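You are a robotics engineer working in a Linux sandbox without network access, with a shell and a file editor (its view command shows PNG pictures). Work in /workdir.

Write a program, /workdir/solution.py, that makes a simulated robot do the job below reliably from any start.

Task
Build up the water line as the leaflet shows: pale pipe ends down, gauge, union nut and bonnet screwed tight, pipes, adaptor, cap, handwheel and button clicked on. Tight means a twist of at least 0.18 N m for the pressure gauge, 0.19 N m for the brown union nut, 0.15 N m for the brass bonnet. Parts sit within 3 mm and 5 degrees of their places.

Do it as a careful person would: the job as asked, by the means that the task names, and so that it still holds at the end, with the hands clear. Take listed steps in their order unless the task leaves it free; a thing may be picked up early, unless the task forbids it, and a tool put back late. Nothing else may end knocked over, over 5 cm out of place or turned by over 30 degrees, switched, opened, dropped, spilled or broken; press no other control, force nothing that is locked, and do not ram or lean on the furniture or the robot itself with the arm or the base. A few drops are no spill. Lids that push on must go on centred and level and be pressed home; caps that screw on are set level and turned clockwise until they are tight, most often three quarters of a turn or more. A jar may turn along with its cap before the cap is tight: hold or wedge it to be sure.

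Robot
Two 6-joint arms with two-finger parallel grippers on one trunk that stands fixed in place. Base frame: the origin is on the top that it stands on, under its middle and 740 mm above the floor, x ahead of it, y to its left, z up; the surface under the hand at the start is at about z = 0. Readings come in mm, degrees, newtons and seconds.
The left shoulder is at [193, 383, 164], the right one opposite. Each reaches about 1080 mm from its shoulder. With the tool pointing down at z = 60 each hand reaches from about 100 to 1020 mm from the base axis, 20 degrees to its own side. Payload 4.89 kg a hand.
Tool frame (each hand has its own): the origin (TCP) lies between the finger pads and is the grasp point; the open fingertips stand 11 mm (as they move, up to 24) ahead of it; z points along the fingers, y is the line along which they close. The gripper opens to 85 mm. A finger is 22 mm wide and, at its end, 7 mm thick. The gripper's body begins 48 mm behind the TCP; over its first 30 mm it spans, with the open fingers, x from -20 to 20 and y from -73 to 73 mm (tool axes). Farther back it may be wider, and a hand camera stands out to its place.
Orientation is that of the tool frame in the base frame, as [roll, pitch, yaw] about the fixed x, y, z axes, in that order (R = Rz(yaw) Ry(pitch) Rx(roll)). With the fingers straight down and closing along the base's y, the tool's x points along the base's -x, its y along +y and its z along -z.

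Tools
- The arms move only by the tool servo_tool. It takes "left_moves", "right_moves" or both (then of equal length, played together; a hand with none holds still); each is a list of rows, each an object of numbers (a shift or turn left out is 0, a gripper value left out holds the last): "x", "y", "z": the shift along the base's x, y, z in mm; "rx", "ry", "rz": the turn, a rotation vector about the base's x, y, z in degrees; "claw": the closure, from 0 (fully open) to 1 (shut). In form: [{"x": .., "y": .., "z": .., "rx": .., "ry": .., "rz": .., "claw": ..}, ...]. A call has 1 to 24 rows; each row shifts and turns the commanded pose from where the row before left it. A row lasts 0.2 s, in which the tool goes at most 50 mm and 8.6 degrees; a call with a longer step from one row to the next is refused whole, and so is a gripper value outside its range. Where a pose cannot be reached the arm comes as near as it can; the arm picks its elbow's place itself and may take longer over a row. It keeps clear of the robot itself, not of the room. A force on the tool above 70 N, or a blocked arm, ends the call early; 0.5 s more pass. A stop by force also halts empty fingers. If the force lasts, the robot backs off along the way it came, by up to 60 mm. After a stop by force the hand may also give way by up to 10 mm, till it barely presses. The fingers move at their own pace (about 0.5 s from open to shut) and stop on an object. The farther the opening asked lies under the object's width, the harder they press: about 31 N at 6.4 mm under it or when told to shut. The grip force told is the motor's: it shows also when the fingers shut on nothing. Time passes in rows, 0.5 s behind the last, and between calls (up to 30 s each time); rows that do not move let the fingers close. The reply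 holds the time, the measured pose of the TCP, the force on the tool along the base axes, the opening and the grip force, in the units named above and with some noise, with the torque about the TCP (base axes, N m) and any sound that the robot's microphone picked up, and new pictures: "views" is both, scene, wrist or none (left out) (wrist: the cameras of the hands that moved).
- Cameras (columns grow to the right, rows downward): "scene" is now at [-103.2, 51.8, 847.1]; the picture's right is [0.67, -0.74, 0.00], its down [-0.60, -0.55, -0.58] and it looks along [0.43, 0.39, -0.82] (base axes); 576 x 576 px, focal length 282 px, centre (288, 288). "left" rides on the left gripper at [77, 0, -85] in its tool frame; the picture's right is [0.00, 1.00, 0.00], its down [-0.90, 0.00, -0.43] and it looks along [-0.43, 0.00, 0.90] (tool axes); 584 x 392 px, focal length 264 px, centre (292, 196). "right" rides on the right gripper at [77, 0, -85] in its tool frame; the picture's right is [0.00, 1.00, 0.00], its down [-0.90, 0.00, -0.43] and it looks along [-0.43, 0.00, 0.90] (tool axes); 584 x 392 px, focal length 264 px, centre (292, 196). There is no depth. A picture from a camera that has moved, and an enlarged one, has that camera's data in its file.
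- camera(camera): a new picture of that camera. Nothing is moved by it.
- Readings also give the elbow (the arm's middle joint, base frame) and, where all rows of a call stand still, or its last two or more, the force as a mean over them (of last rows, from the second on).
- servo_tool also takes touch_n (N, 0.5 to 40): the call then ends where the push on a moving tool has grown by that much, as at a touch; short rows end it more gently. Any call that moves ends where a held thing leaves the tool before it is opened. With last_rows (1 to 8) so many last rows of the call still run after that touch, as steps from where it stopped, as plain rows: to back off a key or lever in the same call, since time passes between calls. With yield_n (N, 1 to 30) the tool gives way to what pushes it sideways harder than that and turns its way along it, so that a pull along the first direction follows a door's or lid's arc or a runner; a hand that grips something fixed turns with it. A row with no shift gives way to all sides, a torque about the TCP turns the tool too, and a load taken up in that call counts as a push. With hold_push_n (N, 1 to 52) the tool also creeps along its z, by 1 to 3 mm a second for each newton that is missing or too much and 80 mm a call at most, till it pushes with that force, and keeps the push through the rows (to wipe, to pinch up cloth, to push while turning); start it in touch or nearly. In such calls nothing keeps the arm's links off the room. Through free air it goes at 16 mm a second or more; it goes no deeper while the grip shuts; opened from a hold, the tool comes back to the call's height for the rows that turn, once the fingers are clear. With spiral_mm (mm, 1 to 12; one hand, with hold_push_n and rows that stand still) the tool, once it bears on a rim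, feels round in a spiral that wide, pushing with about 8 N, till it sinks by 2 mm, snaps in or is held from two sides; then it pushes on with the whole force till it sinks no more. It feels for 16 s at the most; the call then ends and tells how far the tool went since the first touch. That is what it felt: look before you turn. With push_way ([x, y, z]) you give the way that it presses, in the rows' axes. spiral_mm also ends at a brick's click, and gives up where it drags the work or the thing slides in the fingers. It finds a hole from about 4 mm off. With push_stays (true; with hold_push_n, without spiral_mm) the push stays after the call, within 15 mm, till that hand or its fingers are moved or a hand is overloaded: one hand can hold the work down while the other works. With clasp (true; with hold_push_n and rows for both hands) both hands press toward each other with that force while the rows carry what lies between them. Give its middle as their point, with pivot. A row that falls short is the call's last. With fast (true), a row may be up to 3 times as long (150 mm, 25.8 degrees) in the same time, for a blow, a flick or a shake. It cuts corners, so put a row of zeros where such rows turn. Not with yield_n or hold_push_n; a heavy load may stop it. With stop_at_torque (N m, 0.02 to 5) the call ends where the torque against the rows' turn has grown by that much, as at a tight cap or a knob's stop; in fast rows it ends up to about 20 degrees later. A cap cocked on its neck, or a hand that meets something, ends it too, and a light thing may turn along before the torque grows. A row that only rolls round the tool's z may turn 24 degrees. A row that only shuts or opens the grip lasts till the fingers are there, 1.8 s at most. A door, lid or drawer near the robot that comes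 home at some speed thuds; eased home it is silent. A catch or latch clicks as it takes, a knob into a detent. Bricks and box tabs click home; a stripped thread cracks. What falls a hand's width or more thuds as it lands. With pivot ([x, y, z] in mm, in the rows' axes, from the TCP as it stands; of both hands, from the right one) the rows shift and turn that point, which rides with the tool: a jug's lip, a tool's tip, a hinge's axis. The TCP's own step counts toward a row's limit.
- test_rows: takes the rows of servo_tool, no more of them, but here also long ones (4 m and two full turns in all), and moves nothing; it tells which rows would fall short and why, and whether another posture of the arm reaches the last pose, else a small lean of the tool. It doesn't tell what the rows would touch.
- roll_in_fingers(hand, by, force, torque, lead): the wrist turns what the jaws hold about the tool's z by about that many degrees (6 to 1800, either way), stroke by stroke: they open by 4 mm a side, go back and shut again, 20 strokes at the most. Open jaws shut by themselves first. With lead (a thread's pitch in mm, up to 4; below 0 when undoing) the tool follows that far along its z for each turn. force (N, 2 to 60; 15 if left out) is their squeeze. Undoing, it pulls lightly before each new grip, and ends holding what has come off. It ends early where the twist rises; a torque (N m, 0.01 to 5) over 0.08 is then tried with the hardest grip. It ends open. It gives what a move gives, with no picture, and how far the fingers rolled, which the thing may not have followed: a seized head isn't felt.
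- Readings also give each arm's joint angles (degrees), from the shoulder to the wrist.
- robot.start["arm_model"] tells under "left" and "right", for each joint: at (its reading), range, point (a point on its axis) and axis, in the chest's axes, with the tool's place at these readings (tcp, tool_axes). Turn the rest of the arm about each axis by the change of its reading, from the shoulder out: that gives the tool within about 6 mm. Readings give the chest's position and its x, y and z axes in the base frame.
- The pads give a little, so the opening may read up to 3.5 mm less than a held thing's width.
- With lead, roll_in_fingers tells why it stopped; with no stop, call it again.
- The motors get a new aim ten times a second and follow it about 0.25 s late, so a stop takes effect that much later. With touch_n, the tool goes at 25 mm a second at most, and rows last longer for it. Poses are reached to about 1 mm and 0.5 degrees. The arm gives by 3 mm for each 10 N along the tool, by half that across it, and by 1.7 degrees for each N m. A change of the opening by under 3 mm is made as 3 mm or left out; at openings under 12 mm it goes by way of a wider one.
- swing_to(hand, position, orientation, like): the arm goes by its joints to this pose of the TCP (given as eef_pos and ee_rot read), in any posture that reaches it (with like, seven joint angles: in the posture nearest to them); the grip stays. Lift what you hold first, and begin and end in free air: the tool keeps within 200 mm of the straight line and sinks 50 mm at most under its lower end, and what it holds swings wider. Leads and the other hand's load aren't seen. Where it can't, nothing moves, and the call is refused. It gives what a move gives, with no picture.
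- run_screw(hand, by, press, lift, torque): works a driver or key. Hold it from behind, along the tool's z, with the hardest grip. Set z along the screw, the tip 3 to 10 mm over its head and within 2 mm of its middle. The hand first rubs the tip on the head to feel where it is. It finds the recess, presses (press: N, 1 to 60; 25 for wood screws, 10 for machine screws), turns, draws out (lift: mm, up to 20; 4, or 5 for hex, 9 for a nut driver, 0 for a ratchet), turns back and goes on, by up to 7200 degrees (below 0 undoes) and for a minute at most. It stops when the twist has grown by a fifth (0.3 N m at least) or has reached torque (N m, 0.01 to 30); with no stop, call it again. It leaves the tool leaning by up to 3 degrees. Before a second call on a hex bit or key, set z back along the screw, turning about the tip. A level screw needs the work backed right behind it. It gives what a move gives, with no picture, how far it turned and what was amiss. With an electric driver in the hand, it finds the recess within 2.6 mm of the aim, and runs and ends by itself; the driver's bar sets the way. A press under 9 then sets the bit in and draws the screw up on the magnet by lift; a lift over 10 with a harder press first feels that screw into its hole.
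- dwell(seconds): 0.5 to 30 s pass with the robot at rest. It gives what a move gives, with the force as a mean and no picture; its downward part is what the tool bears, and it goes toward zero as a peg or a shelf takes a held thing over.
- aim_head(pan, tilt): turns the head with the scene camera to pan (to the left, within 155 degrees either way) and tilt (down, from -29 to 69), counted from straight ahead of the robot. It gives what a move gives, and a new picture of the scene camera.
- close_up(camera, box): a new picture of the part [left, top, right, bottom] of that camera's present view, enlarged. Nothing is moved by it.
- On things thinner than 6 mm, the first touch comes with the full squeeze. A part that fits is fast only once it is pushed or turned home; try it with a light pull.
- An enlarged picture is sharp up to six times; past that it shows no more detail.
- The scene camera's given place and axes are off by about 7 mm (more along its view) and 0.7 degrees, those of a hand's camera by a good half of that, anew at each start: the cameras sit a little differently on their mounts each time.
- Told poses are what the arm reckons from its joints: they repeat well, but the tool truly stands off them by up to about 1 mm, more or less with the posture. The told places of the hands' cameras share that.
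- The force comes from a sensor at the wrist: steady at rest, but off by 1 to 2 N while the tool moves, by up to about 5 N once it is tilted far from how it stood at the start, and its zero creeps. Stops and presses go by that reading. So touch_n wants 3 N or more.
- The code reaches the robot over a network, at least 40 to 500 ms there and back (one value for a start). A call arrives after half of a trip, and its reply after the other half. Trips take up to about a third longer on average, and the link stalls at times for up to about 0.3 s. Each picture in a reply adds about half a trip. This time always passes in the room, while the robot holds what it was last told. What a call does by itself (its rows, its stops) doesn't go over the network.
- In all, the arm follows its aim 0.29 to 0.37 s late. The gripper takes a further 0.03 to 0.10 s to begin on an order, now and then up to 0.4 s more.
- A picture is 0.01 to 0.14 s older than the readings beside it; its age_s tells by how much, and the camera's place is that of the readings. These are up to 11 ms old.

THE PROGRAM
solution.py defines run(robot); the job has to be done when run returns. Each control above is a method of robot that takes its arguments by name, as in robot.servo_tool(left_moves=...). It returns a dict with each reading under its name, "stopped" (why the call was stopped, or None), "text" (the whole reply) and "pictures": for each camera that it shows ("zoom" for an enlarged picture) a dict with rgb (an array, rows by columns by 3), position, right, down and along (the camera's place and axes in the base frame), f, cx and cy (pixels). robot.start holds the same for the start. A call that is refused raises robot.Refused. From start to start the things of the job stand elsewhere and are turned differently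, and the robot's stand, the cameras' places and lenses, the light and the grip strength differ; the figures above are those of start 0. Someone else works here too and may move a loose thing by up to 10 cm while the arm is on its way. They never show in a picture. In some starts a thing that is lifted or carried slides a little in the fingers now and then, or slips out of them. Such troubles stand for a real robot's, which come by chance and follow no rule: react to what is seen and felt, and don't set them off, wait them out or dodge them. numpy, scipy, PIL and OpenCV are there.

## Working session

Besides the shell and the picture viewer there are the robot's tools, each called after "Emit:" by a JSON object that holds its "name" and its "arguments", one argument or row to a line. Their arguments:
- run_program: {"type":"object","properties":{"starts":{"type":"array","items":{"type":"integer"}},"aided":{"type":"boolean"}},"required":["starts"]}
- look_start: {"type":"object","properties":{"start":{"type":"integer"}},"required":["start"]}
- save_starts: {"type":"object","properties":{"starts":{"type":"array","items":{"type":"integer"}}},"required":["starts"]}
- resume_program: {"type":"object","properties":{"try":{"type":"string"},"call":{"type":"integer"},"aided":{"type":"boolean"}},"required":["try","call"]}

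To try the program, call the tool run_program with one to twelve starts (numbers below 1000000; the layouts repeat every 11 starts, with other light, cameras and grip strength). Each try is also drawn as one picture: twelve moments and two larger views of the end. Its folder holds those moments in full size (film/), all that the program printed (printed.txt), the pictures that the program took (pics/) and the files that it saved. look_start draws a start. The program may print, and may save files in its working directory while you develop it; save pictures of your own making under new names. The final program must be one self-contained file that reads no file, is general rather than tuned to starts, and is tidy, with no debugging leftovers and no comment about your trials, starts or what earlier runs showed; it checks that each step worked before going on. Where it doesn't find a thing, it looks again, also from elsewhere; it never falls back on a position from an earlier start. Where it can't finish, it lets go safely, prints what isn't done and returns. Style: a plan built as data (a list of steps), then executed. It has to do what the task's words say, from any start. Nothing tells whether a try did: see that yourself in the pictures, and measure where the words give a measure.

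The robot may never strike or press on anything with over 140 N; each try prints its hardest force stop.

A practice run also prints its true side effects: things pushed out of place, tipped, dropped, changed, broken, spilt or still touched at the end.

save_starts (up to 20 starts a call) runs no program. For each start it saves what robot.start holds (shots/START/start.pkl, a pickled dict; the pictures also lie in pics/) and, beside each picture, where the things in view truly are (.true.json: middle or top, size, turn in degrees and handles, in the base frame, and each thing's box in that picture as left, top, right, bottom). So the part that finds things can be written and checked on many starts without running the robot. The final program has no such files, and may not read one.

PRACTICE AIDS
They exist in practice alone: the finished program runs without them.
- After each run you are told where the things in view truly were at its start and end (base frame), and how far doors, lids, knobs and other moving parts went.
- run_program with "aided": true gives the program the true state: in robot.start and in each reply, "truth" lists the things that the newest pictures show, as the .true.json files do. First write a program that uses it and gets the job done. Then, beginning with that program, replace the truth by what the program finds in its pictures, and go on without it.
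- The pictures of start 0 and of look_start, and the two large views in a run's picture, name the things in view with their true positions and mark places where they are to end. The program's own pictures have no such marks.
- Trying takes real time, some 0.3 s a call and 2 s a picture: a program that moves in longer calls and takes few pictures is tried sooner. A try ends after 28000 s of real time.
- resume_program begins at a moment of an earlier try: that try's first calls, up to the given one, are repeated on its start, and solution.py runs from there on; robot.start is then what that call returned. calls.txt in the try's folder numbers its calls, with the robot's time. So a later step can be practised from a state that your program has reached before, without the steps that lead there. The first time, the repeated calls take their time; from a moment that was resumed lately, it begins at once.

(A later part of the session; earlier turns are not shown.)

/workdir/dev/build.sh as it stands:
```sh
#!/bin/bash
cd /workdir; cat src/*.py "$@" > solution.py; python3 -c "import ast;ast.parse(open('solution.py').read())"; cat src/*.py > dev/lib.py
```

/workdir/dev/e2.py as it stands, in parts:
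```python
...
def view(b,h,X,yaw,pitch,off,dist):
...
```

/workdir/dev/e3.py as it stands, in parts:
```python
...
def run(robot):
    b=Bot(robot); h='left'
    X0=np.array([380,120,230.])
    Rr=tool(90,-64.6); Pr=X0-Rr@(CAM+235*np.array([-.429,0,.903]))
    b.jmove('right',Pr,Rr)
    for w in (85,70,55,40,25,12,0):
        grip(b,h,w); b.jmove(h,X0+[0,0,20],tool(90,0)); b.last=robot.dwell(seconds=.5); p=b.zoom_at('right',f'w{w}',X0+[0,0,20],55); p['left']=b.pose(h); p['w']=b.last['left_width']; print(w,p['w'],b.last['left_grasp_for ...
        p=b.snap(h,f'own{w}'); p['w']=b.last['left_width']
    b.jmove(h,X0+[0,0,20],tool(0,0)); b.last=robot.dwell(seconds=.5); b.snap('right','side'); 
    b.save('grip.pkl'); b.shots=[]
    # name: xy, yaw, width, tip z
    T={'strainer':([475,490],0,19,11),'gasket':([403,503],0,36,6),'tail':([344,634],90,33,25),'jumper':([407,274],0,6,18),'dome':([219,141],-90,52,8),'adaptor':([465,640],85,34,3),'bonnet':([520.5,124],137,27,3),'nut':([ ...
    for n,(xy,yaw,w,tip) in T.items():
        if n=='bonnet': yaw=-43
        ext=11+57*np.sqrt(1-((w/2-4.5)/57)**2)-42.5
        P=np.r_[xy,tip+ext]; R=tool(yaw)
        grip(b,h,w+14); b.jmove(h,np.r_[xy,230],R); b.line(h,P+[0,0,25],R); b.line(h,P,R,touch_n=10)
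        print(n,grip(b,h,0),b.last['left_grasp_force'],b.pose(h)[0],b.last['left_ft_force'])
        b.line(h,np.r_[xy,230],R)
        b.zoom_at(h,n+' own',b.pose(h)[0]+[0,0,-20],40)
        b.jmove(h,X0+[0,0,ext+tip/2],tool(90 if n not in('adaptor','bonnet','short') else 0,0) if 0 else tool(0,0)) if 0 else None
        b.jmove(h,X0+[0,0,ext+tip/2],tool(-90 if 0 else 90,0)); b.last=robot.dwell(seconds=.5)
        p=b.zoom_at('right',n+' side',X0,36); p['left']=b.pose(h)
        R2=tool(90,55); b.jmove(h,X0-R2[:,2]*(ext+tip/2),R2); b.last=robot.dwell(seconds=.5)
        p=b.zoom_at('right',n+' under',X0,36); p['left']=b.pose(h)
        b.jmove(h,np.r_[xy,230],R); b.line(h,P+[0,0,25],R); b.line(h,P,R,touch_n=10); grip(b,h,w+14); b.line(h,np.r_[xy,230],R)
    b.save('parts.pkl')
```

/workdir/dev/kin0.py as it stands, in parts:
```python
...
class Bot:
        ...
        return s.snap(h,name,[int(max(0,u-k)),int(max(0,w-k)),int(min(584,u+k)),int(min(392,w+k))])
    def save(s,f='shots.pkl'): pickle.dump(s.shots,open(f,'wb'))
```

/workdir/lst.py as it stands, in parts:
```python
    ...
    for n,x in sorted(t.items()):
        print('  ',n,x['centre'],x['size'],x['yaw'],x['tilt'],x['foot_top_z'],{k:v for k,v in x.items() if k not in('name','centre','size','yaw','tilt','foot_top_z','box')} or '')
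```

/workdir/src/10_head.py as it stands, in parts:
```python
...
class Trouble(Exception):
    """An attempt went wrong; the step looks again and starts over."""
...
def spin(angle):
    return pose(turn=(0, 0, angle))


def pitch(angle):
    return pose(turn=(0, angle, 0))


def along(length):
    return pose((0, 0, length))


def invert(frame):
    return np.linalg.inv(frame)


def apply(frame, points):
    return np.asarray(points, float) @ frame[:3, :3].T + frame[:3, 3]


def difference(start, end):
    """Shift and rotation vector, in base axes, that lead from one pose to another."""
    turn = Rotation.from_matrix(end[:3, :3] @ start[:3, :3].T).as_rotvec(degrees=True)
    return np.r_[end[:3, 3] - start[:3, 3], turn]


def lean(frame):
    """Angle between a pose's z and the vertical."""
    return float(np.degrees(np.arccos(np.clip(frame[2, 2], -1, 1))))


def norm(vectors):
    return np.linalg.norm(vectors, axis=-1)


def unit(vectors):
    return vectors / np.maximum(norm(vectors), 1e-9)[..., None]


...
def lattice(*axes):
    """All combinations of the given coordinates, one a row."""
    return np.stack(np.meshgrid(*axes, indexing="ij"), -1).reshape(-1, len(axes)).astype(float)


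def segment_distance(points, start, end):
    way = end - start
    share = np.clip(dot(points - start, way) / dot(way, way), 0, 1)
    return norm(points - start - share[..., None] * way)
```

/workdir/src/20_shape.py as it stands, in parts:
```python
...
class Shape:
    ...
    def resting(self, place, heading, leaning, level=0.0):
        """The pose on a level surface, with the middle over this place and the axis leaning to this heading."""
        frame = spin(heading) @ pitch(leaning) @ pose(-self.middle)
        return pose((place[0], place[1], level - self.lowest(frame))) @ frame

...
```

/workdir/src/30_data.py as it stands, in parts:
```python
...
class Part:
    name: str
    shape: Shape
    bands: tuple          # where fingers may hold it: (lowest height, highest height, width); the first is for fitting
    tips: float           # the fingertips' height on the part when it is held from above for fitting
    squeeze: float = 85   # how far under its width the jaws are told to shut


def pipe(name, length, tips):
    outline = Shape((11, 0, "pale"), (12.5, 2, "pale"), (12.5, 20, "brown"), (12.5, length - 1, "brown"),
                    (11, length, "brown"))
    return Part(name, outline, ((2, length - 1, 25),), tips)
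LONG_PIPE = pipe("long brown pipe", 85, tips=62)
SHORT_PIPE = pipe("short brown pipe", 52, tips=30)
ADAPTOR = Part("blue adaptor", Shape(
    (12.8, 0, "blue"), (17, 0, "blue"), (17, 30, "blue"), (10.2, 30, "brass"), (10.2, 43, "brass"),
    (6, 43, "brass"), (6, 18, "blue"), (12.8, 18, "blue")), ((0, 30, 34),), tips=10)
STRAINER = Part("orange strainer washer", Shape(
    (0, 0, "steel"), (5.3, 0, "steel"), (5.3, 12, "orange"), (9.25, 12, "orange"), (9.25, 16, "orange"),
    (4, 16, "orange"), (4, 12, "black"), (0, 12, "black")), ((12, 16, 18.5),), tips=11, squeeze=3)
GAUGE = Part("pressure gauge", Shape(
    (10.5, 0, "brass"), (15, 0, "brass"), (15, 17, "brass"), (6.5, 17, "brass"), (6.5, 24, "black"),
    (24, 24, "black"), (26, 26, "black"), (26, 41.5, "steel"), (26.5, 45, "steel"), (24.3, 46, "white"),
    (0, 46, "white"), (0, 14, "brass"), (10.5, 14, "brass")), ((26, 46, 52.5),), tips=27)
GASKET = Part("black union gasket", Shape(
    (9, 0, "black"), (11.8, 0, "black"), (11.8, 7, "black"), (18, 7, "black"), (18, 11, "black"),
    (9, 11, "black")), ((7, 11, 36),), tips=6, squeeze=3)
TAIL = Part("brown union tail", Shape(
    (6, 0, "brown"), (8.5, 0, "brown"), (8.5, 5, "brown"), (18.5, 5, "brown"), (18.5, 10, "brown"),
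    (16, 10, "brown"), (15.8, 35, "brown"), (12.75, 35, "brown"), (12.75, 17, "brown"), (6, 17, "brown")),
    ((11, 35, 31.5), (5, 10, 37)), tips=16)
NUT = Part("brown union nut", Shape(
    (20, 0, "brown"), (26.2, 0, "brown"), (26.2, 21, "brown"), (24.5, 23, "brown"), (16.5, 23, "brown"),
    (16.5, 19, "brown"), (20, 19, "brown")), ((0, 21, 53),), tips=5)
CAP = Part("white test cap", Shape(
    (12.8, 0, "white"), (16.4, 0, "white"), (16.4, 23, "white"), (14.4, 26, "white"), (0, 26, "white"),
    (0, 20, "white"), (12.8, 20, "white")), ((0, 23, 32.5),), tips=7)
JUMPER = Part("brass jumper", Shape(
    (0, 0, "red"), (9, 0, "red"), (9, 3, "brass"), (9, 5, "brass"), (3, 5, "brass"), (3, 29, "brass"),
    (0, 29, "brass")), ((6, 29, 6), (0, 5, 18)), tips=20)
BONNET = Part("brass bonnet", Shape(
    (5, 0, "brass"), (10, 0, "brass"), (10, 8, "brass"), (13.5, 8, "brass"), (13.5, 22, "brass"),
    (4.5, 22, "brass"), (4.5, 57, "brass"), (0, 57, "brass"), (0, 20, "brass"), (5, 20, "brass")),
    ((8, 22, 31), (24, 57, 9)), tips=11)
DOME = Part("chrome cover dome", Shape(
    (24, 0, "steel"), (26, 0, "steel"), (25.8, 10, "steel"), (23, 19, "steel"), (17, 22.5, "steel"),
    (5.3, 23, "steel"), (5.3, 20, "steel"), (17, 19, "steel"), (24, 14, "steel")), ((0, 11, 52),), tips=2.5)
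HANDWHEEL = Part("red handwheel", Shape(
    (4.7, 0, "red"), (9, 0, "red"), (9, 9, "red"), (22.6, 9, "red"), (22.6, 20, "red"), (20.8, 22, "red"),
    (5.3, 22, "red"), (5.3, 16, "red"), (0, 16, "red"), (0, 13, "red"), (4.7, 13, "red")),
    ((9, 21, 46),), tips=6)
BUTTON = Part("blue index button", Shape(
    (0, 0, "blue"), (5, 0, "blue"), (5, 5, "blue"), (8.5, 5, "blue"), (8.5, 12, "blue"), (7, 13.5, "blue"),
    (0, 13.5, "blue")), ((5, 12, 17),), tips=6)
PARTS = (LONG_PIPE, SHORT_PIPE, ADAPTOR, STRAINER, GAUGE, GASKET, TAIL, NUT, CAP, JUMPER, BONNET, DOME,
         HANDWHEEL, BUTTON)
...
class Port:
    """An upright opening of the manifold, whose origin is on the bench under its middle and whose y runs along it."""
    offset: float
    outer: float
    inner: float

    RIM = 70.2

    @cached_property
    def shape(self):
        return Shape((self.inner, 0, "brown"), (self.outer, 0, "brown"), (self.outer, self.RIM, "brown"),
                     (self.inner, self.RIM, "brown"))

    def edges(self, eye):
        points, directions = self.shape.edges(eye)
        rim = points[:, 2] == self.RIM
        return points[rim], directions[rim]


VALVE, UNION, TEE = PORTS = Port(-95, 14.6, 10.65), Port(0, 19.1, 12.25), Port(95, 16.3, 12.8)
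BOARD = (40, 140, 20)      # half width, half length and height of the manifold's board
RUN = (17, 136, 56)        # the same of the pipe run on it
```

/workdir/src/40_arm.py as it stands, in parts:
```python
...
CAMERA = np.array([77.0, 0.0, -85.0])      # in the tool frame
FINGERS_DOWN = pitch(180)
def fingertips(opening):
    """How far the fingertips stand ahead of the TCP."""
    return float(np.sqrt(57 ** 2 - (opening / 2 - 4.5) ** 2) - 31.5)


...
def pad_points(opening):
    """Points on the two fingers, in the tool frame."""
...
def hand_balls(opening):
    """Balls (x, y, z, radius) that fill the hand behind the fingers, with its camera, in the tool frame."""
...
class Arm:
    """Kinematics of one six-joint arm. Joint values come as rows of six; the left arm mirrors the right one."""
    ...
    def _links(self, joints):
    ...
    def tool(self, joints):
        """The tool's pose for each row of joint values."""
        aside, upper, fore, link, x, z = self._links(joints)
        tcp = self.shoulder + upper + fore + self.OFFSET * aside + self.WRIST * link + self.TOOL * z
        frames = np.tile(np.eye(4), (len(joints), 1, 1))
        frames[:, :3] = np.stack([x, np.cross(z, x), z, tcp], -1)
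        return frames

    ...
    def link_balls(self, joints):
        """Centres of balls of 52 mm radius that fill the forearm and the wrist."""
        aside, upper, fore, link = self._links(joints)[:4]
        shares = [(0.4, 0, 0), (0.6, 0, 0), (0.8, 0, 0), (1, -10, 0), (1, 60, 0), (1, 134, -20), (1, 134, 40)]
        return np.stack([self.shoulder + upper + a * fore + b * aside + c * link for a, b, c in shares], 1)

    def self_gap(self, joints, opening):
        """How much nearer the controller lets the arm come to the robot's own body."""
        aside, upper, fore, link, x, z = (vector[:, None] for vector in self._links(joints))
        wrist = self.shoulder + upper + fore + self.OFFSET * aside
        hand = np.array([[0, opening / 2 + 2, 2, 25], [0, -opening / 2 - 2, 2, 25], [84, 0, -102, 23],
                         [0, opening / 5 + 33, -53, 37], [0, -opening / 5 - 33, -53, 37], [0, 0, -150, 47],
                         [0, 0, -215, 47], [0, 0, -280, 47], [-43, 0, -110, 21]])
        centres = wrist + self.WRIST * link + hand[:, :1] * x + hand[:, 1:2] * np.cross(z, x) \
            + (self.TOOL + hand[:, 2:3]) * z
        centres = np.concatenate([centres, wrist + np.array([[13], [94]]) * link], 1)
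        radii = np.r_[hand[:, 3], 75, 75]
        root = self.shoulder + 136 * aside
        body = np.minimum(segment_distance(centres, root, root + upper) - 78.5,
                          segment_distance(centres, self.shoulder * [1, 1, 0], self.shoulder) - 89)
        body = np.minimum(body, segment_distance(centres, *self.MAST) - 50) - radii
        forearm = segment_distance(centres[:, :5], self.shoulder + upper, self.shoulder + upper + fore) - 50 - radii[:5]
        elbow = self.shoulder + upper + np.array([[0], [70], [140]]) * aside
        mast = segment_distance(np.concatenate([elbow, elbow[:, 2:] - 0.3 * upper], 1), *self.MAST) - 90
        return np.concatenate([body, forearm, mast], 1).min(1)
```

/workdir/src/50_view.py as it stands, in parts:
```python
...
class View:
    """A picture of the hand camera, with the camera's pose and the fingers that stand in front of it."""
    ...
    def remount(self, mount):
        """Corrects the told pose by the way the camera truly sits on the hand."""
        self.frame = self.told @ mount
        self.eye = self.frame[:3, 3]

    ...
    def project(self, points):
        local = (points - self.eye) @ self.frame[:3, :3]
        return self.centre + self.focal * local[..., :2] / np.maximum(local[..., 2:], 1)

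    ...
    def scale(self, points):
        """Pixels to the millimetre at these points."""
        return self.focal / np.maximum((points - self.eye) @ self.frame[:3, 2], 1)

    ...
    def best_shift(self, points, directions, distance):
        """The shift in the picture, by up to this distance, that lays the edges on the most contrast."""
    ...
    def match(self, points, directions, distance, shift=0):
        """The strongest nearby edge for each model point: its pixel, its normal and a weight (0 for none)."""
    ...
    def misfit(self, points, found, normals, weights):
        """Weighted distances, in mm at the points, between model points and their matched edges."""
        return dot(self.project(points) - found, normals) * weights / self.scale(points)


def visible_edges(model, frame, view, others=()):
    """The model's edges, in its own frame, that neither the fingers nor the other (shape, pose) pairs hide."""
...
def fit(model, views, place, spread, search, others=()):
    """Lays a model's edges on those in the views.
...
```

View /tmp/a.png

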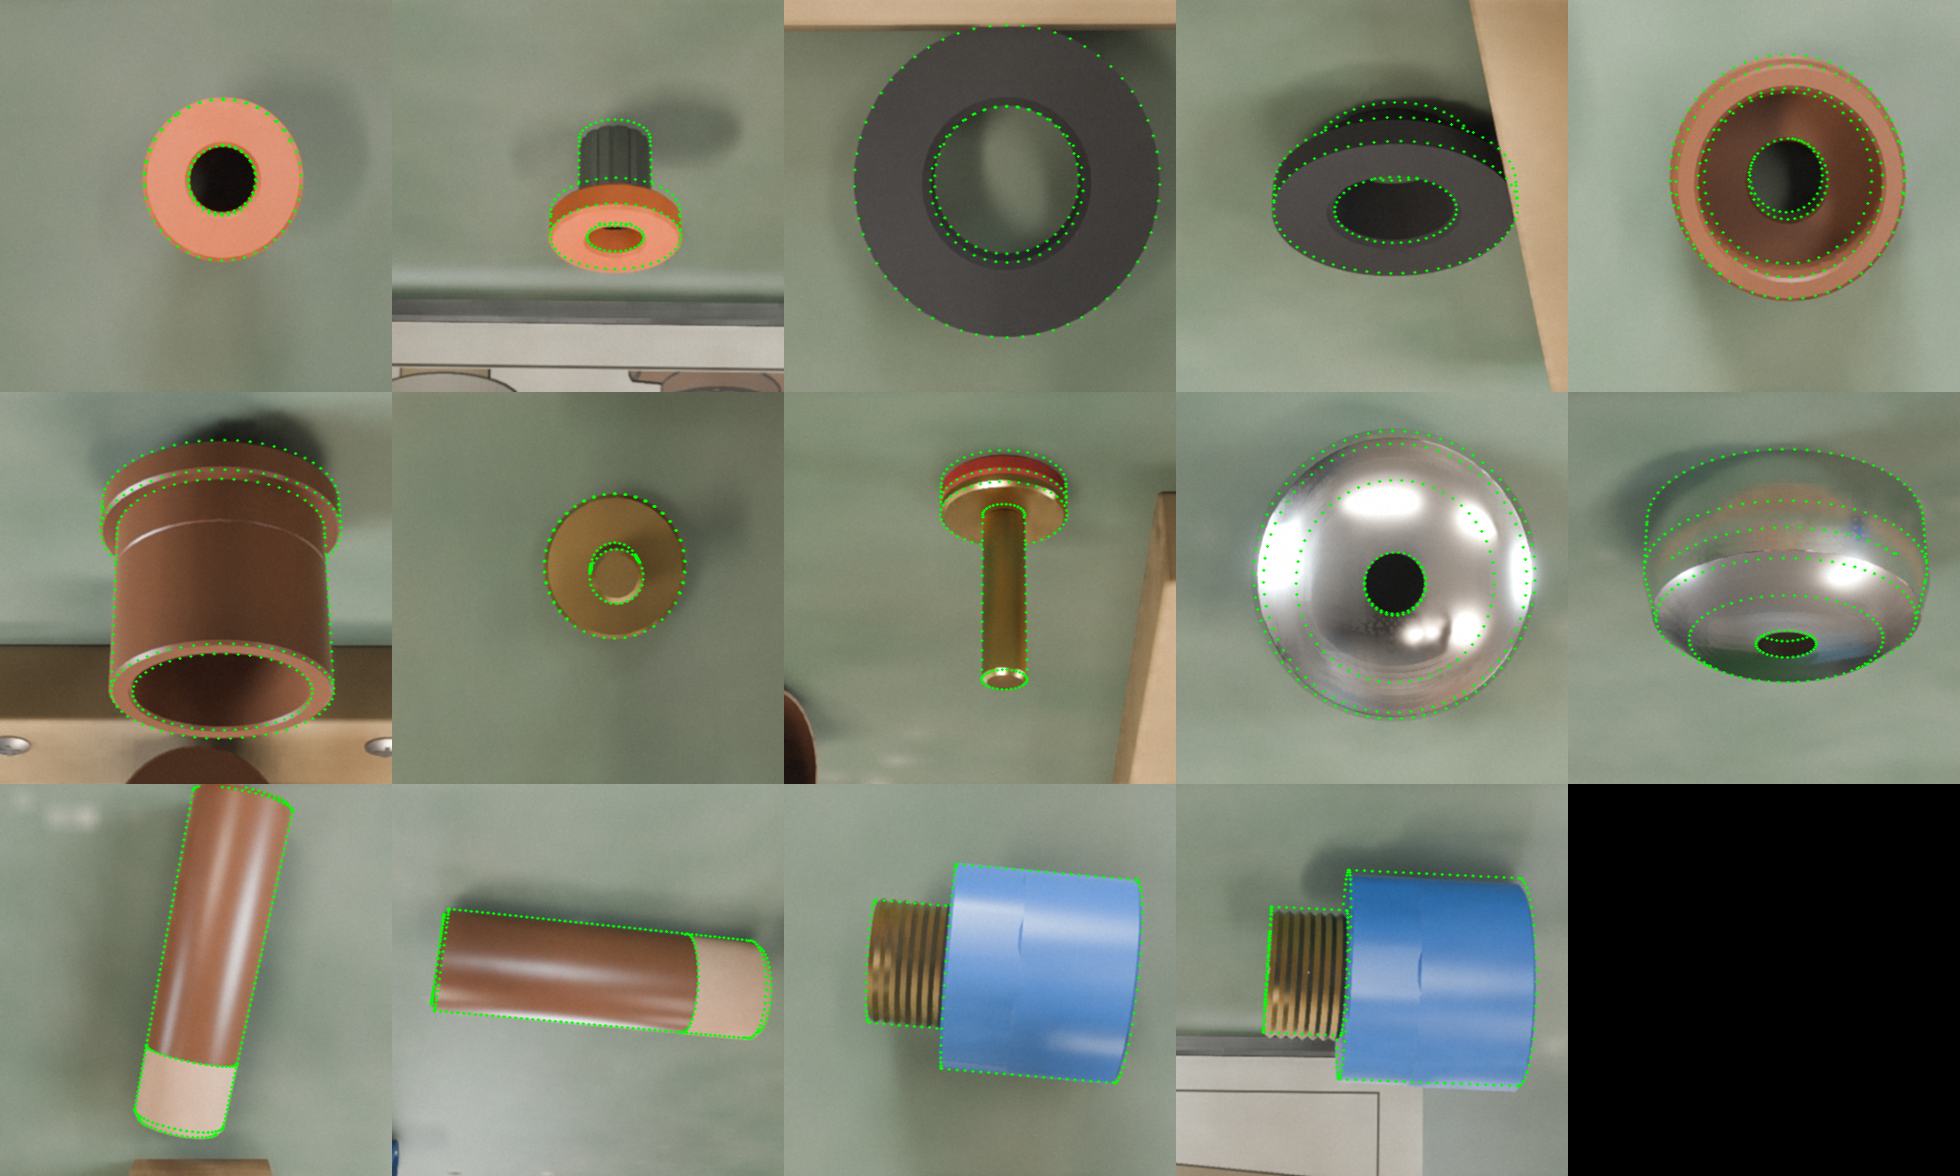

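View /tmp/b.png

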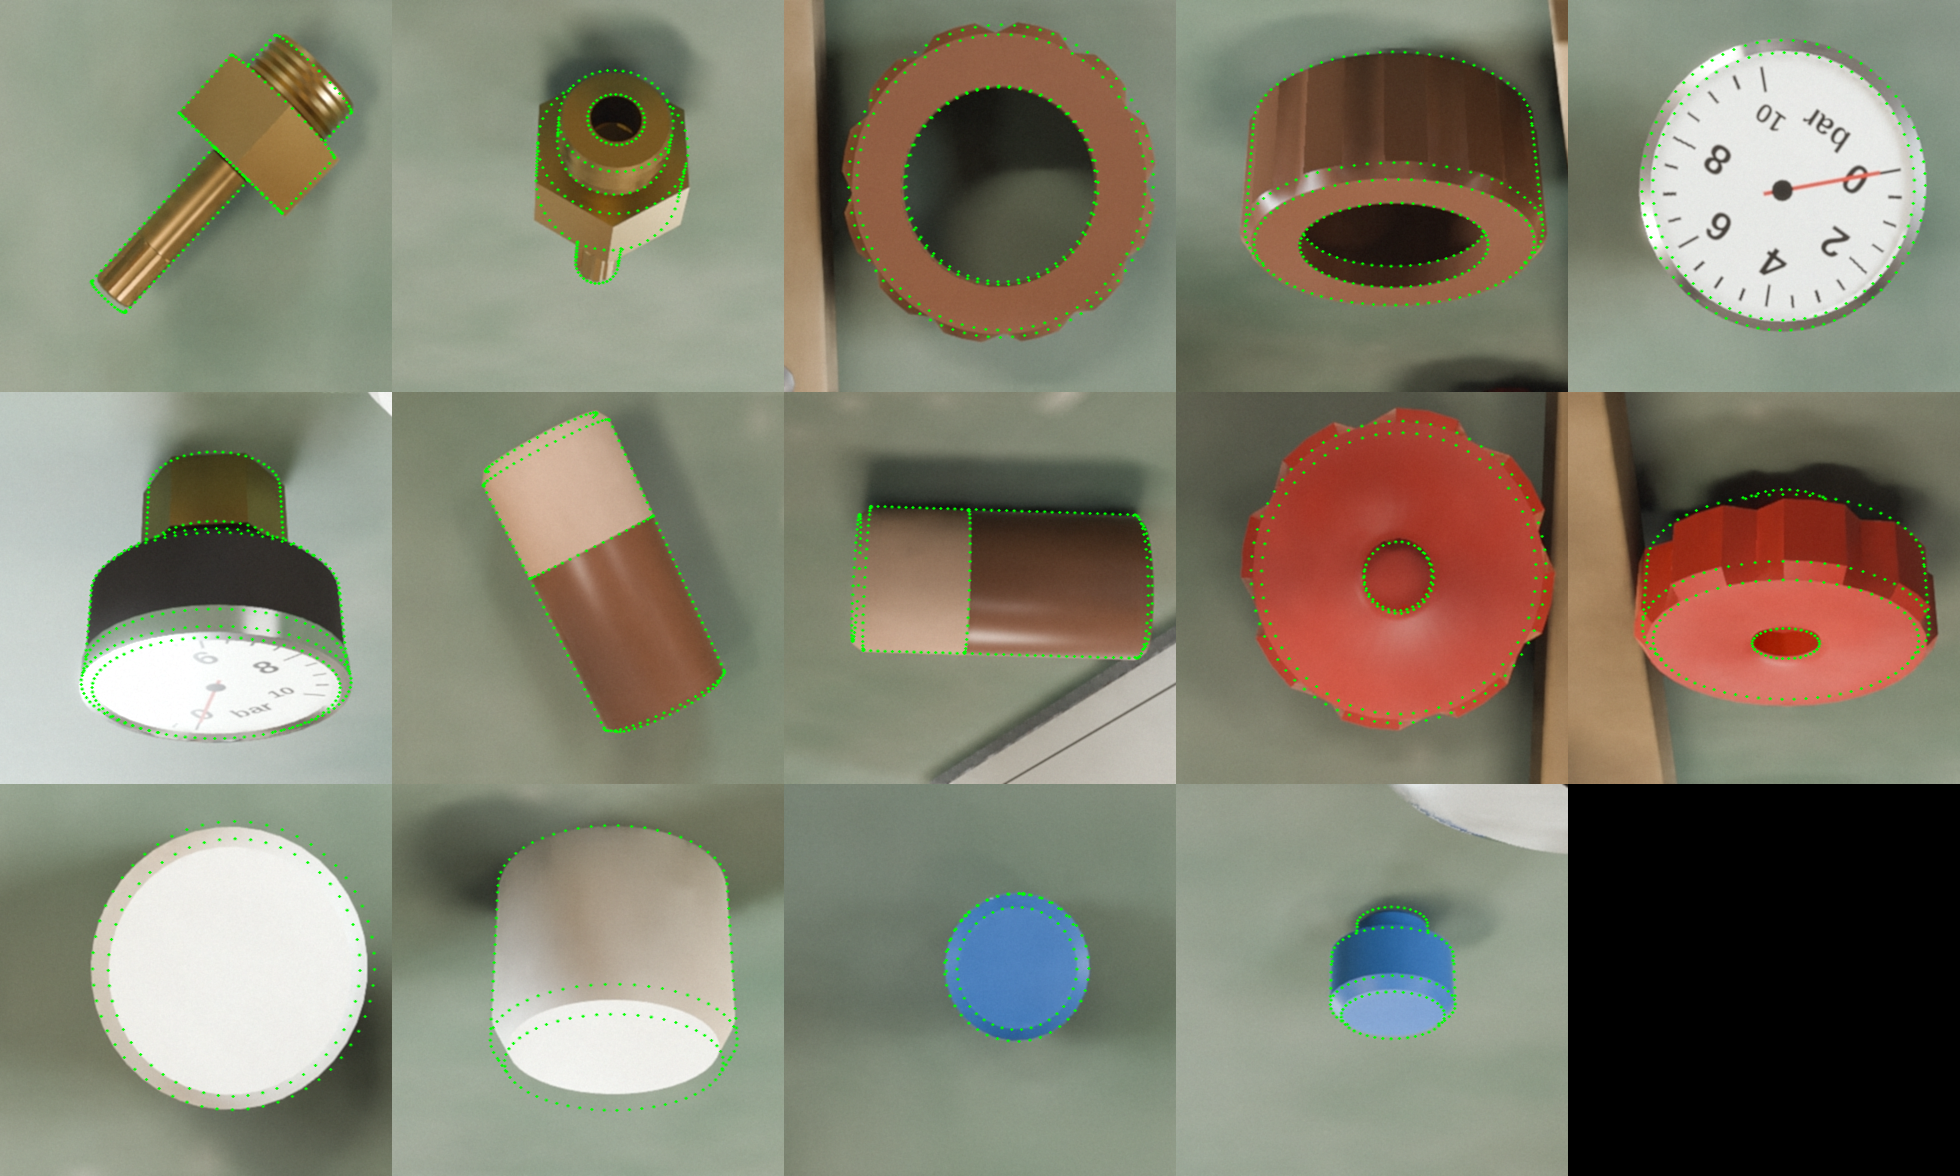

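```bash
cd /workdir; cat > src/60_plan.py <<'E'
# ---------------------------------------------------------------- keeping clear

class Bench:
    """What stands on the bench around one arm: a height map of the fixed things, and the poses of the parts."""

    CELL = 2.0
    SIZE = (500, 860)

    def __init__(self, arm):
        self.origin = np.array([-150.0, arm.shoulder[1] - self.SIZE[1] * self.CELL / 2])
        self.level = 0.0
        self.manifold = None
        self.others = np.zeros(self.SIZE, np.int16)      # heights of the things that are no part of the job
        self.open = np.zeros(self.SIZE, bool)            # where the top has been seen
        self.places = {}
        self.fitted = []

    @cached_property
    def cells(self):
        """The middle of each cell."""
        return (lattice(*map(np.arange, self.SIZE)).reshape(*self.SIZE, 2) + 0.5) * self.CELL + self.origin

    def index(self, points):
        cells = np.clip((points[..., :2] - self.origin) / self.CELL, 0, np.array(self.SIZE) - 1).astype(int)
        return cells[..., 0], cells[..., 1]

    def port(self, port):
        return self.manifold @ pose((0, port.offset, 0))

    def heights(self, without=()):
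        heights = self.others.copy()
        solids = [apply(frame, part.skin) for part, frame in self.places.items() if part not in without]
        if self.manifold is not None:
            solids += [apply(self.port(port), lattice([0], [0], [port.RIM]) + disc(port.outer)) for port in PORTS]
            solids += [apply(self.manifold, lattice(np.arange(-w, w + 1), np.arange(-l, l + 1), [h]))
                       for w, l, h in (BOARD, RUN)]
        for points in solids:
            np.maximum.at(heights, self.index(points), np.rint(points[:, 2] - self.level).astype(np.int16))
        return heights


def disc(radius):
    points = lattice(*[np.arange(-radius, radius + 1)] * 2, [0])
    return points[norm(points) <= radius]


class Planner:
    """Tells which postures are clear of the bench's things and of the robot itself, and finds ways between them."""

    WIDEST = 36
    EFFORT = np.array([1.5, 1.5, 1.0, 0.8, 0.8, 0.5])

    def __init__(self, arm, bench, without=()):
        self.arm, self.bench = arm, bench
        grown = [bench.heights(without)]
        for count in range(self.WIDEST):
            form = cv2.MORPH_CROSS if count % 2 else cv2.MORPH_RECT
            grown.append(cv2.dilate(grown[-1], cv2.getStructuringElement(form, (3, 3))))
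        self.grown = np.stack(grown)

    def top(self, points, radius):
        """The greatest height within a radius of each point."""
        steps = np.minimum(np.rint(np.asarray(radius) / self.bench.CELL), self.WIDEST).astype(int)
        return self.grown[(steps, *self.bench.index(points))] + self.bench.level

    def _balls_clear(self, centres, radii):
        return np.all([centres[..., 2] - depth * radii > self.top(centres, width * radii)
                       for width, depth in ((0.5, 1), (0.85, 0.87), (1, 0.53))], (0, 2))

    def clear(self, joints, opening, margin, load=None, under=0.7):
        """Which rows of joint values keep this margin; fingers and load keep only 'under' to what lies below."""
        result = np.isfinite(joints[:, 0])
        result[result] = self.arm.self_gap(joints[result], opening) > min(margin, 6) - 4
        if result.any():
            frames, hand = self.arm.tool(joints[result]), hand_balls(opening)
            tips = pad_points(opening) if load is None else np.r_[pad_points(opening), load]
            placed = np.r_[tips, hand[:, :3]] @ frames[:, :3, :3].transpose(0, 2, 1) + frames[:, None, :3, 3]
            tips, centres = placed[:, :len(tips)], placed[:, len(tips):]
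            result[result] = (tips[..., 2] - under > self.top(tips, margin)).all(1) \
                & self._balls_clear(centres, hand[:, 3] + margin) \
                & self._balls_clear(self.arm.link_balls(joints[result]), np.array(56.0 + margin))
        return result

    def in_sight(self, eyes, joints, target, nearest):
        """Which camera places see a target past the things farther than 'nearest' from it, and past the arm."""
        line = target + np.linspace(0, 1, 40)[:, None] * (eyes[:, None] - target)
        hidden = (line[..., 2] < self.top(line, 6)) & (norm((line - target)[..., :2]) > nearest)
        return ~(hidden | self.arm.covers(joints, line)).any(1)

    def rate(self, stops, opening, start=None):
        """The cost of each series of tool poses (first axis: the series): infinite unless all of it is clear."""
        count, length = stops.shape[:2]
        joints = self.arm.joints(stops.reshape(-1, 4, 4)).reshape(count, length, 6)
        passing = np.abs(np.diff(joints, axis=1)).max((1, 2), initial=0) < 60
        cost = np.full(count, np.inf)
        for margin, price in ((2, 60), (4, 25), (8, 8), (14, 0)):
            for stop in range(length):
                passing[passing] = self.clear(joints[passing, stop], opening, margin)
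            cost[passing] = price
        cost += np.maximum(0, np.abs(joints[..., 4] - 90).max(1) - 45)
        if start is not None:
            cost += 0.03 * np.abs(joints[:, -1] - start) @ self.EFFORT
        return np.nan_to_num(cost, nan=np.inf, posinf=np.inf)

    def between(self, start, end):
        """Joint values along the direct way, close enough to be checked and to be sent as rows."""
        tcp = self.arm.tool(np.linspace(start, end, 5))[:, :3, 3]
        count = max(np.abs(end - start).max() / 3, norm(np.diff(tcp, axis=0)).sum() / 12)
        return np.linspace(start, end, int(count) + 2)[1:]

    def way(self, start, goal, opening, load=None):
        """Joint values along a clear way, or None. It leads by way of raised and halfway poses where it has to."""
        ends = self.arm.tool(np.array([start, goal]))
        stops = [pose((0, 0, rise)) @ end for end in ends for rise in (30, 70, 120, 190)]
        stops += [end @ along(-back) for end in ends for back in (50, 110)]
        nodes = np.r_[[start, goal], self.arm.joints(stops)]
        random = np.random.default_rng(0)
        for margin, extra in ((16, 6), (8, 20), (4, 40), (2, 60)):
            blend = start + random.uniform(0, 1, (extra, 1)) * (goal - start)
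            frames = self.arm.tool(blend)
            frames[:, :3, 3] += random.uniform([-40, -90, 20], [160, 90, 220], (extra, 3))
            nodes = np.r_[nodes, self.arm.joints(frames)]
            nodes = nodes[np.isfinite(nodes[:, 0])]
            way = self._search(nodes, opening, load, margin)
            if way is not None:
                return way
        return None

    def _search(self, nodes, opening, load, margin):
        """The cheapest chain of direct ways from the first node to the second."""
        tcp = self.arm.tool(nodes)[:, :3, 3]
        usable = self.clear(nodes, opening, margin, load, margin)
        usable[1] = True
        lengths = norm((nodes[:, None] - nodes) * self.EFFORT) + 0.2 * norm(tcp[:, None] - tcp)
        queue, reached = [(0.0, 0.0, 0, 0)], {}
        while queue:
            _, cost, node, parent = heapq.heappop(queue)
            if node in reached:
                continue
            piece = self.between(nodes[parent], nodes[node]) if node else np.empty((0, 6))
            if node and not self._piece_clear(piece, tcp[:2], opening, load, margin):
                continue
            reached[node] = np.r_[reached.get(parent, piece), piece]
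            if node == 1:
                return reached[node]
            for other in np.flatnonzero(usable):
                total = cost + lengths[node, other] + 3
                heapq.heappush(queue, (total + lengths[other, 1], total, other, node))
        return None

    def _piece_clear(self, piece, ends, opening, load, margin):
        """The margin holds along the way; close to the two ends, which are given, a small one does."""
        tight = piece[~self.clear(piece, opening, margin, load, margin)]
        near = norm(self.arm.tool(tight)[:, None, :3, 3] - ends).min(1) < 45
        return near.all() and self.clear(tight, opening, 1.5, load).all()


E
cat > src/70_hand.py <<'E'
# ---------------------------------------------------------------- the hand

class Hand:
    """Moves one hand and takes its pictures."""

    def __init__(self, robot, side):
        self.robot, self.side = robot, side
        self.arm = Arm(side, robot.start)
        self.reading = robot.start
        self.mount = np.eye(4)
        self.aim = self.pose      # the commanded pose, which the hand stands off while it presses

    def read(self, name):
        return np.array(self.reading[f"{self.side}_{name}"], float)

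    @property
    def pose(self):
        turn = Rotation.from_euler("xyz", self.read("ee_rot"), degrees=True)
        return pose(self.read("eef_pos"), turn.as_rotvec(degrees=True))

    @property
    def joints(self):
        return np.delete(self.read("joint angles"), 2)

    @property
    def opening(self):
        return float(self.read("width"))

    def servo(self, rows, **options):
        """Sends rows (shift and turn) and tells whether the call was stopped early."""
        moves = [row if isinstance(row, dict) else dict(zip(("x", "y", "z", "rx", "ry", "rz"), map(float, row)))
                 for row in rows]
        self.reading = self.robot.servo_tool(**{f"{self.side}_moves": moves}, **options)
        stopped = self.reading["stopped"]
        if stopped or "hold_push_n" in options:
            self.aim = self.pose
        else:
            for row in rows:
                if not isinstance(row, dict):
                    self.aim = pose(self.aim[:3, 3] + row[:3], row[3:]) @ pose(-self.aim[:3, 3]) @ self.aim
        if stopped and ("left the tool" in stopped or "limit" in stopped or "blocked" in stopped):
            raise Trouble(stopped)
        return bool(stopped)

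    def follow(self, frames, step=45.0, rest=0, **options):
        """Goes through these poses, at most 'step' a row, and rests for some rows; tells whether it was stopped."""
        rows, last = [], self.aim
        for frame in frames:
            change = difference(last, frame)
            count = int(max(norm(change[:3]) / step, norm(change[3:]) / 8.4)) + 1
            rows += [change / count] * count
            last = frame
        rows += [np.zeros(6)] * rest
        return any(self.servo(rows[first:first + 24], **options) for first in range(0, len(rows), 24))

    def travel(self, way, step=45.0):
        """Follows a planned way, with as few rows as keep to it."""
        frames, kept, last = self.arm.tool(way), [], self.aim
        for frame, following in zip(frames, frames[1:]):
            change = difference(last, following)
            if norm(change[:3]) > step or norm(change[3:]) > 8.3:
                kept.append(frame)
                last = frame
        self.follow(kept + [frames[-1]], step, rest=2)
        miss = difference(self.pose, frames[-1])
        self.aim = self.pose
        if norm(miss[:3]) > 6 or norm(miss[3:]) > 3:
            raise Trouble("the arm fell short of its way")

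    def settle(self, frame, step=45.0):
        """Goes to a pose in free air and takes out what is left of the error."""
        self.follow([frame], step, rest=2)
        self.aim = self.pose
        miss = difference(self.aim, frame)
        if norm(miss[:3]) > 4:
            raise Trouble("the arm fell short of its pose")
        if norm(miss[:3]) > 0.25 or norm(miss[3:]) > 0.3:
            self.follow([frame], rest=1)

    def grip(self, opening):
        self.servo([{"claw": float(np.clip(1 - opening / 85, 0, 1))}])

    def look(self, target=None, radius=None):
        """A picture: the whole view, or enlarged to hold a ball about a target."""
        if target is None:
            return self._view(self.robot.camera(camera=self.side)["pictures"][self.side])
        whole = View(self.robot.start["pictures"][self.side], np.eye(4), None, None)
        start = Hand(self.robot, self.side).pose
        whole.frame = self.pose @ invert(start) @ whole.told @ self.mount
        whole.eye = whole.frame[:3, 3]
        ray = unit(target - whole.eye) @ whole.frame[:3, 2]
        half = np.clip(radius * whole.scale(target) / ray / whole.size[1], 1 / 12, 1 / 2) * whole.size
        centre = np.clip(whole.project(target), half, whole.size - half)
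        return self.enlarge(np.r_[centre - half, centre + half])

    def enlarge(self, box):
        return self._view(self.robot.close_up(camera=self.side, box=np.rint(box).astype(int).tolist())["pictures"]["zoom"])

    def _view(self, picture):
        return View(picture, self.mount, self.pose, self.opening)


E
python3 - <<'E'
s=open('/workdir/src/40_arm.py').read()
s=s.replace('''    def self_gap(self''','''    def covers(self, joints, points):
        """Which of the points (one list for each row of joint values) lie in the base, shoulder or upper arm."""
        aside, upper = (vector[:, None] for vector in self._links(joints)[:2])
        root = self.shoulder + 138 * aside
        return (segment_distance(points, self.shoulder * [1, 1, 0], self.shoulder) < 78) \\
            | (segment_distance(points, self.shoulder, root) < 72) | (segment_distance(points, root, root + upper) < 72)

    def self_gap(self''')
open('/workdir/src/40_arm.py','w').write(s)
s=open('/workdir/src/30_data.py').read()
s=s.replace('''are told to shut
''','''are told to shut

    @cached_property
    def skin(self):
        return self.shape.skin(1.4)
''')
open('/workdir/src/30_data.py','w').write(s)
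E
cat > dev/x0.py <<'E'
import pickle, time
SHOTS=[]
def keep(tag,view,**k):
    SHOTS.append(dict(tag=tag,rgb=view.rgb,told=view.told,frame=view.frame,focal=view.focal,centre=view.centre,tool=view.tool,opening=view.opening,**k))
class X:
    "experiment helper: truth for coarse places"
    def __init__(s,robot,state=None):
        s.robot=robot; s.hand=h=Hand(robot,'left'); s.arm=h.arm; s.bench=b=Bench(h.arm)
        b.manifold=pose((340,424,0))
        c=b.cells
        for y0 in (435,-280,1135):
            m=(abs(c[...,1]-y0)<215)&(c[...,0]>518)&(c[...,0]<720); b.others[m]=np.minimum(270,(c[...,0][m]-515)*2)
        for x,y,a,bb,hh in [(300,825,24,32,67),(440,-5,27,27,16),(355,-5,27,27,16),(230,820,10,10,15),(230,890,15,25,41),(260,15,11,11,25)]:
            b.others[(abs(c[...,0]-x)<a)&(abs(c[...,1]-y)<bb)]=hh
    def truth(s,part,r=None):
        r=r or s.robot.camera(camera='scene')
        for t in r['truth']:
            if t['name']==part.name: return t
    def go(s,frame,load=None,without=(),step=45):
        p=Planner(s.arm,s.bench,without); q=s.arm.joints([frame])[0]
        w=p.way(s.hand.joints,q,s.hand.opening,load)
        if w is None: raise Trouble('no way')
        s.hand.travel(w,step)
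    def view_pose(s,target,yaw,slant,dist,off=0):
        "camera ray 'slant' degrees from vertical; off: degrees from the tool axis"
        a=np.radians(25.4+off); v=np.array([-np.sin(a),0,np.cos(a)])
        return pose(target)@spin(yaw)@FINGERS_DOWN@pitch(25.4+off-slant)@pose(-CAMERA-dist*v)
    def calibrate(s):
        b=s.bench; views=[]
        for yaw,slant,dist,off in [(0,10,260,-10),(90,40,200,0),(150,10,230,0),(-90,40,200,0),(-150,20,200,-5),(0,5,170,0)]:
            f=s.view_pose(apply(b.manifold,[0,0,70]),yaw,slant,dist,off)
            try: s.go(f)
            except Trouble as e: print('skip',yaw,e); continue
            views+=[(p,s.hand.look(apply(b.port(p),[0,0,70]),34)) for p in PORTS]
        m0=b.manifold; x=np.zeros(10)
        def put(x):
            for p,v in views: v.remount(pose(x[:3],x[3:6]))
            b.manifold=m0@pose(x[6:9],(0,0,x[9]))
        for search,dist in [(10,1.5),(4,1.5),(0,1),(0,.6),(0,.6)]:
            put(x); M=[]
            for p,v in views:
                pts,d=visible_edges(p,b.port(p),v)
                if len(pts)<20: continue
                e=apply(b.port(p),pts),d@b.port(p)[:3,:3].T
                M.append((p,v,pts,v.match(*e,dist,v.best_shift(*e,search) if search else 0)))
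            def res(x):
                put(x); return np.concatenate([v.misfit(apply(b.port(p),pts),*m) for p,v,pts,m in M])
            r=least_squares(res,x,loss='soft_l1',f_scale=dist/3); x=r.x
        put(x); s.hand.mount=pose(x[:3],x[3:6]); b.level=b.manifold[2,3]; print('cal',x.round(2),np.median(abs(r.fun)).round(3))
    def measure(s,part,frame,search=5,tag='pre'):
        sh=part.shape; c=apply(frame,sh.middle); v=s.hand.look(c,sh.reach+8)
        hd=np.degrees(np.arctan2(frame[1,2],frame[0,2])) if lean(frame)>1 else 0
        f,sup=fit(sh,[v],lambda x:sh.resting(c[:2]+x[:2],hd+x[2],lean(frame),s.bench.level),[5,5,5 if lean(frame)>1 else .01],search)
        keep(tag,v,part=part.name,fit=f); print(' measured',part.name,(apply(f,sh.middle)-c).round(2),round(sup,2)); return f
    def inhand(s,part,held):
        h=s.hand; T=h.pose; sh=part.shape; v=h.look(apply(T@held,sh.middle),sh.reach+6)
        place=lambda x:T@pose(x[:3])@held@pose(sh.middle)@pose(turn=(x[3],x[4],0))@pose(-sh.middle)
        f,sup=fit(sh,[v],place,[2,.5,1,1.5,1.5],3); keep('hand',v,part=part.name,fit=f)
        n=invert(T)@f; print(' in hand',part.name,(n-held)[:3,3].round(2),np.degrees((n-held)[:3,2]).round(1),round(sup,2)); return n
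    def pick(s,part,G,width,pre=12):
        "G: tool pose in the part's frame"
        h=s.hand; b=s.bench; f=b.places[part]; op=min(85,width+pre); p=Planner(s.arm,b,[part])
        ang=np.arange(0,360,15) if lean(f)<1 else np.array([0,180.])
        st=np.array([[f@spin(a)@G@along(-k) for k in (0,15,40,75)] for a in ang]); c=p.rate(st,op,h.joints); i=c.argmin()
        print(part.name,'grasp',ang[i],c[i].round(1))
        if not np.isfinite(c[i]): raise Trouble('no grasp')
        h.grip(op); s.go(st[i,-1]); f=b.places[part]=s.measure(part,f); T=f@spin(ang[i])@G
        h.settle(T@along(-22)); h.follow([T],4,rest=1,touch_n=8); h.grip(width-part.squeeze)
        print(' grip',h.opening,h.read('grasp_force'),h.read('ft_force'),difference(T,h.pose).round(1))
        held=invert(h.pose)@f; del b.places[part]
        h.follow([pose((0,0,12))@h.aim],5); h.follow([pose((0,0,45))@h.aim],20,rest=2)
        return held,s.inhand(part,held)
    def topgrip(s,part,width=None): 
        return along(part.tips+fingertips(width or part.bands[0][2]))@FINGERS_DOWN
    def carry(s,part,held,target,width,backs=(0,25),yaws=np.arange(0,360,15),pre=10):
        h=s.hand; p=Planner(s.arm,s.bench); G=invert(held)
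        st=np.array([[target@spin(a)@along(k)@G for k in backs] for a in yaws]); c=p.rate(st,width+pre,h.joints); i=c.argmin(); print(' place',yaws[i],c[i].round(1))
        if not np.isfinite(c[i]): raise Trouble('no place')
        s.go(st[i,-1],load=apply(held,part.shape.skin(6)),step=30); return target@spin(yaws[i])
    def say(s,tag,held=None):
        h=s.hand; r=h.reading; snd=[l for l in r['text'].split('\n') if not l.startswith(('left_','right_','chest','clock','left joints','stopped in'))]
        print('  ',tag,'t',r['clock'],'P',((h.pose@held) if held is not None else h.pose)[:3,3].round(1),'F',h.read('ft_force'),'M',h.read('moment'),'w',h.opening,(r['stopped'] or '')[:70],snd)
    def stand(s,part,station,width,spot,phi=45):
        h=s.hand; b=s.bench
        G=along(station)@FINGERS_DOWN@pitch(-phi)@along(-fingertips(width))
        held,seen=s.pick(part,G,width)
        t=s.carry(part,seen,pose((*spot,b.level)),width,(1,30))
        h.settle(t@along(4)@invert(seen),15); h.follow([t@along(-2)@invert(seen)],.7,touch_n=3); s.say('down',seen)
        h.grip(width+12); h.follow([h.aim@along(-50)],15); b.places[part]=t
    def check(s,part,frame,others=()):
        h=s.hand; sh=part.shape; c=apply(frame,sh.middle); vs=[]
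        for yaws,slant in (((0,30,-30,60,-60),30),((90,-90,120,-120,60,-60),50)):
            for yaw in yaws:
                f=s.view_pose(c,yaw,slant,190); p=Planner(s.arm,s.bench); q=s.arm.joints([f])
                if p.clear(q,h.opening,10)[0] and p.in_sight(apply(f,CAMERA)[None],q,c,35)[0]: s.go(f); vs.append(h.look(c,sh.reach+12)); break
        oth=[(q.shape,s.bench.places[q]) for q in s.bench.fitted if q is not part]+[(p.shape,s.bench.port(p)) for p in PORTS]
        f,sup=fit(sh,vs,lambda x:pose(x[:3])@frame@pose(turn=(x[3],x[4],0)),[1,1,4,2,2],4,oth)
        for v in vs: keep('check',v,part=part.name,fit=f)
        t=s.truth(part,s.robot.camera(camera='left'))
        print(' CHECK',part.name,apply(invert(s.bench.manifold),f[:3,3]).round(2),'lean',round(lean(f),1),round(sup,2),'truth',t and (t['centre'],t['foot_top_z'],t['tilt'],t['yaw']))
        return f
    def save(s):
        b=s.bench; pickle.dump(dict(mount=s.hand.mount,manifold=b.manifold,level=b.level,places={p.name:f for p,f in b.places.items()},fitted=[p.name for p in b.fitted]),open('state.pkl','wb')); pickle.dump(SHOTS,open('shots.pkl','wb'))
    def load(s,path):
        d=pickle.load(open(path,'rb')); b=s.bench; N={p.name:p for p in PARTS}
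        s.hand.mount=d['mount']; b.manifold=d['manifold']; b.level=d['level']; b.places={N[k]:f for k,f in d['places'].items()}; b.fitted=[N[k] for k in d['fitted']]
    def lower(s,part,held,t,top,bottom,touch=4):
        h=s.hand; h.settle(t@along(top)@invert(held),12); h.follow([t@along(bottom)@invert(held)],1.0,touch_n=touch); s.say('lower',held)
    def push(s,held,forces):
        for n in forces:
            s.hand.servo([np.zeros(6)]*8,hold_push_n=n); s.say(f'push {n}',held)
    def release(s,part,held,width,gap=10):
        h=s.hand; f=h.pose@held; h.grip(width+gap); s.say('open'); h.follow([h.aim@along(-50)],12,rest=1); b=s.bench; b.places[part]=f; b.fitted.append(part); b.places[part]=s.check(part,f)
E
cat > dev/x1.py <<'E'
def run(robot):
    s=X(robot); h=s.hand; b=s.bench
    Hand(robot,'right').follow([pose((400,-420,350))@FINGERS_DOWN])
    D=[(STRAINER,475,490),(GASKET,403,503),(TAIL,344,634),(JUMPER,407,274),(DOME,219,141),(LONG_PIPE,298,744,-101),(ADAPTOR,465,640,-95),(BONNET,518,125,-43),(NUT,263,529),(GAUGE,152,650),(SHORT_PIPE,467,354,27),(HANDWHEEL,271,381),(CAP,232,636),(BUTTON,293,160)]
    for p,x,y,*a in D: b.places[p]=p.shape.resting((x,y-1),a[0] if a else 0,90 if a else 0)
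    try:
        s.calibrate()
        _,held=s.pick(JUMPER,s.topgrip(JUMPER),6)
        t=s.carry(JUMPER,held,b.port(VALVE),6,(53,80)); s.lower(JUMPER,held,t,74,51.5); s.release(JUMPER,held,6)
        pre,held=s.pick(GASKET,s.topgrip(GASKET),36)
        t=s.carry(GASKET,pre,b.port(UNION),36,(67,85)); s.lower(GASKET,pre,t,74,65); s.release(GASKET,pre,36)
        s.stand(LONG_PIPE,45,25,(300,720))
        _,held=s.pick(LONG_PIPE,s.topgrip(LONG_PIPE),25)
        t=s.carry(LONG_PIPE,held,b.port(TEE),25,(50,80)); s.lower(LONG_PIPE,held,t,74,48); s.push(held,[6,12,18,24,32]); s.release(LONG_PIPE,held,25)
    finally: s.save()
E
dev/build.sh dev/x0.py dev/x1.py
```

```text
(no output)
```

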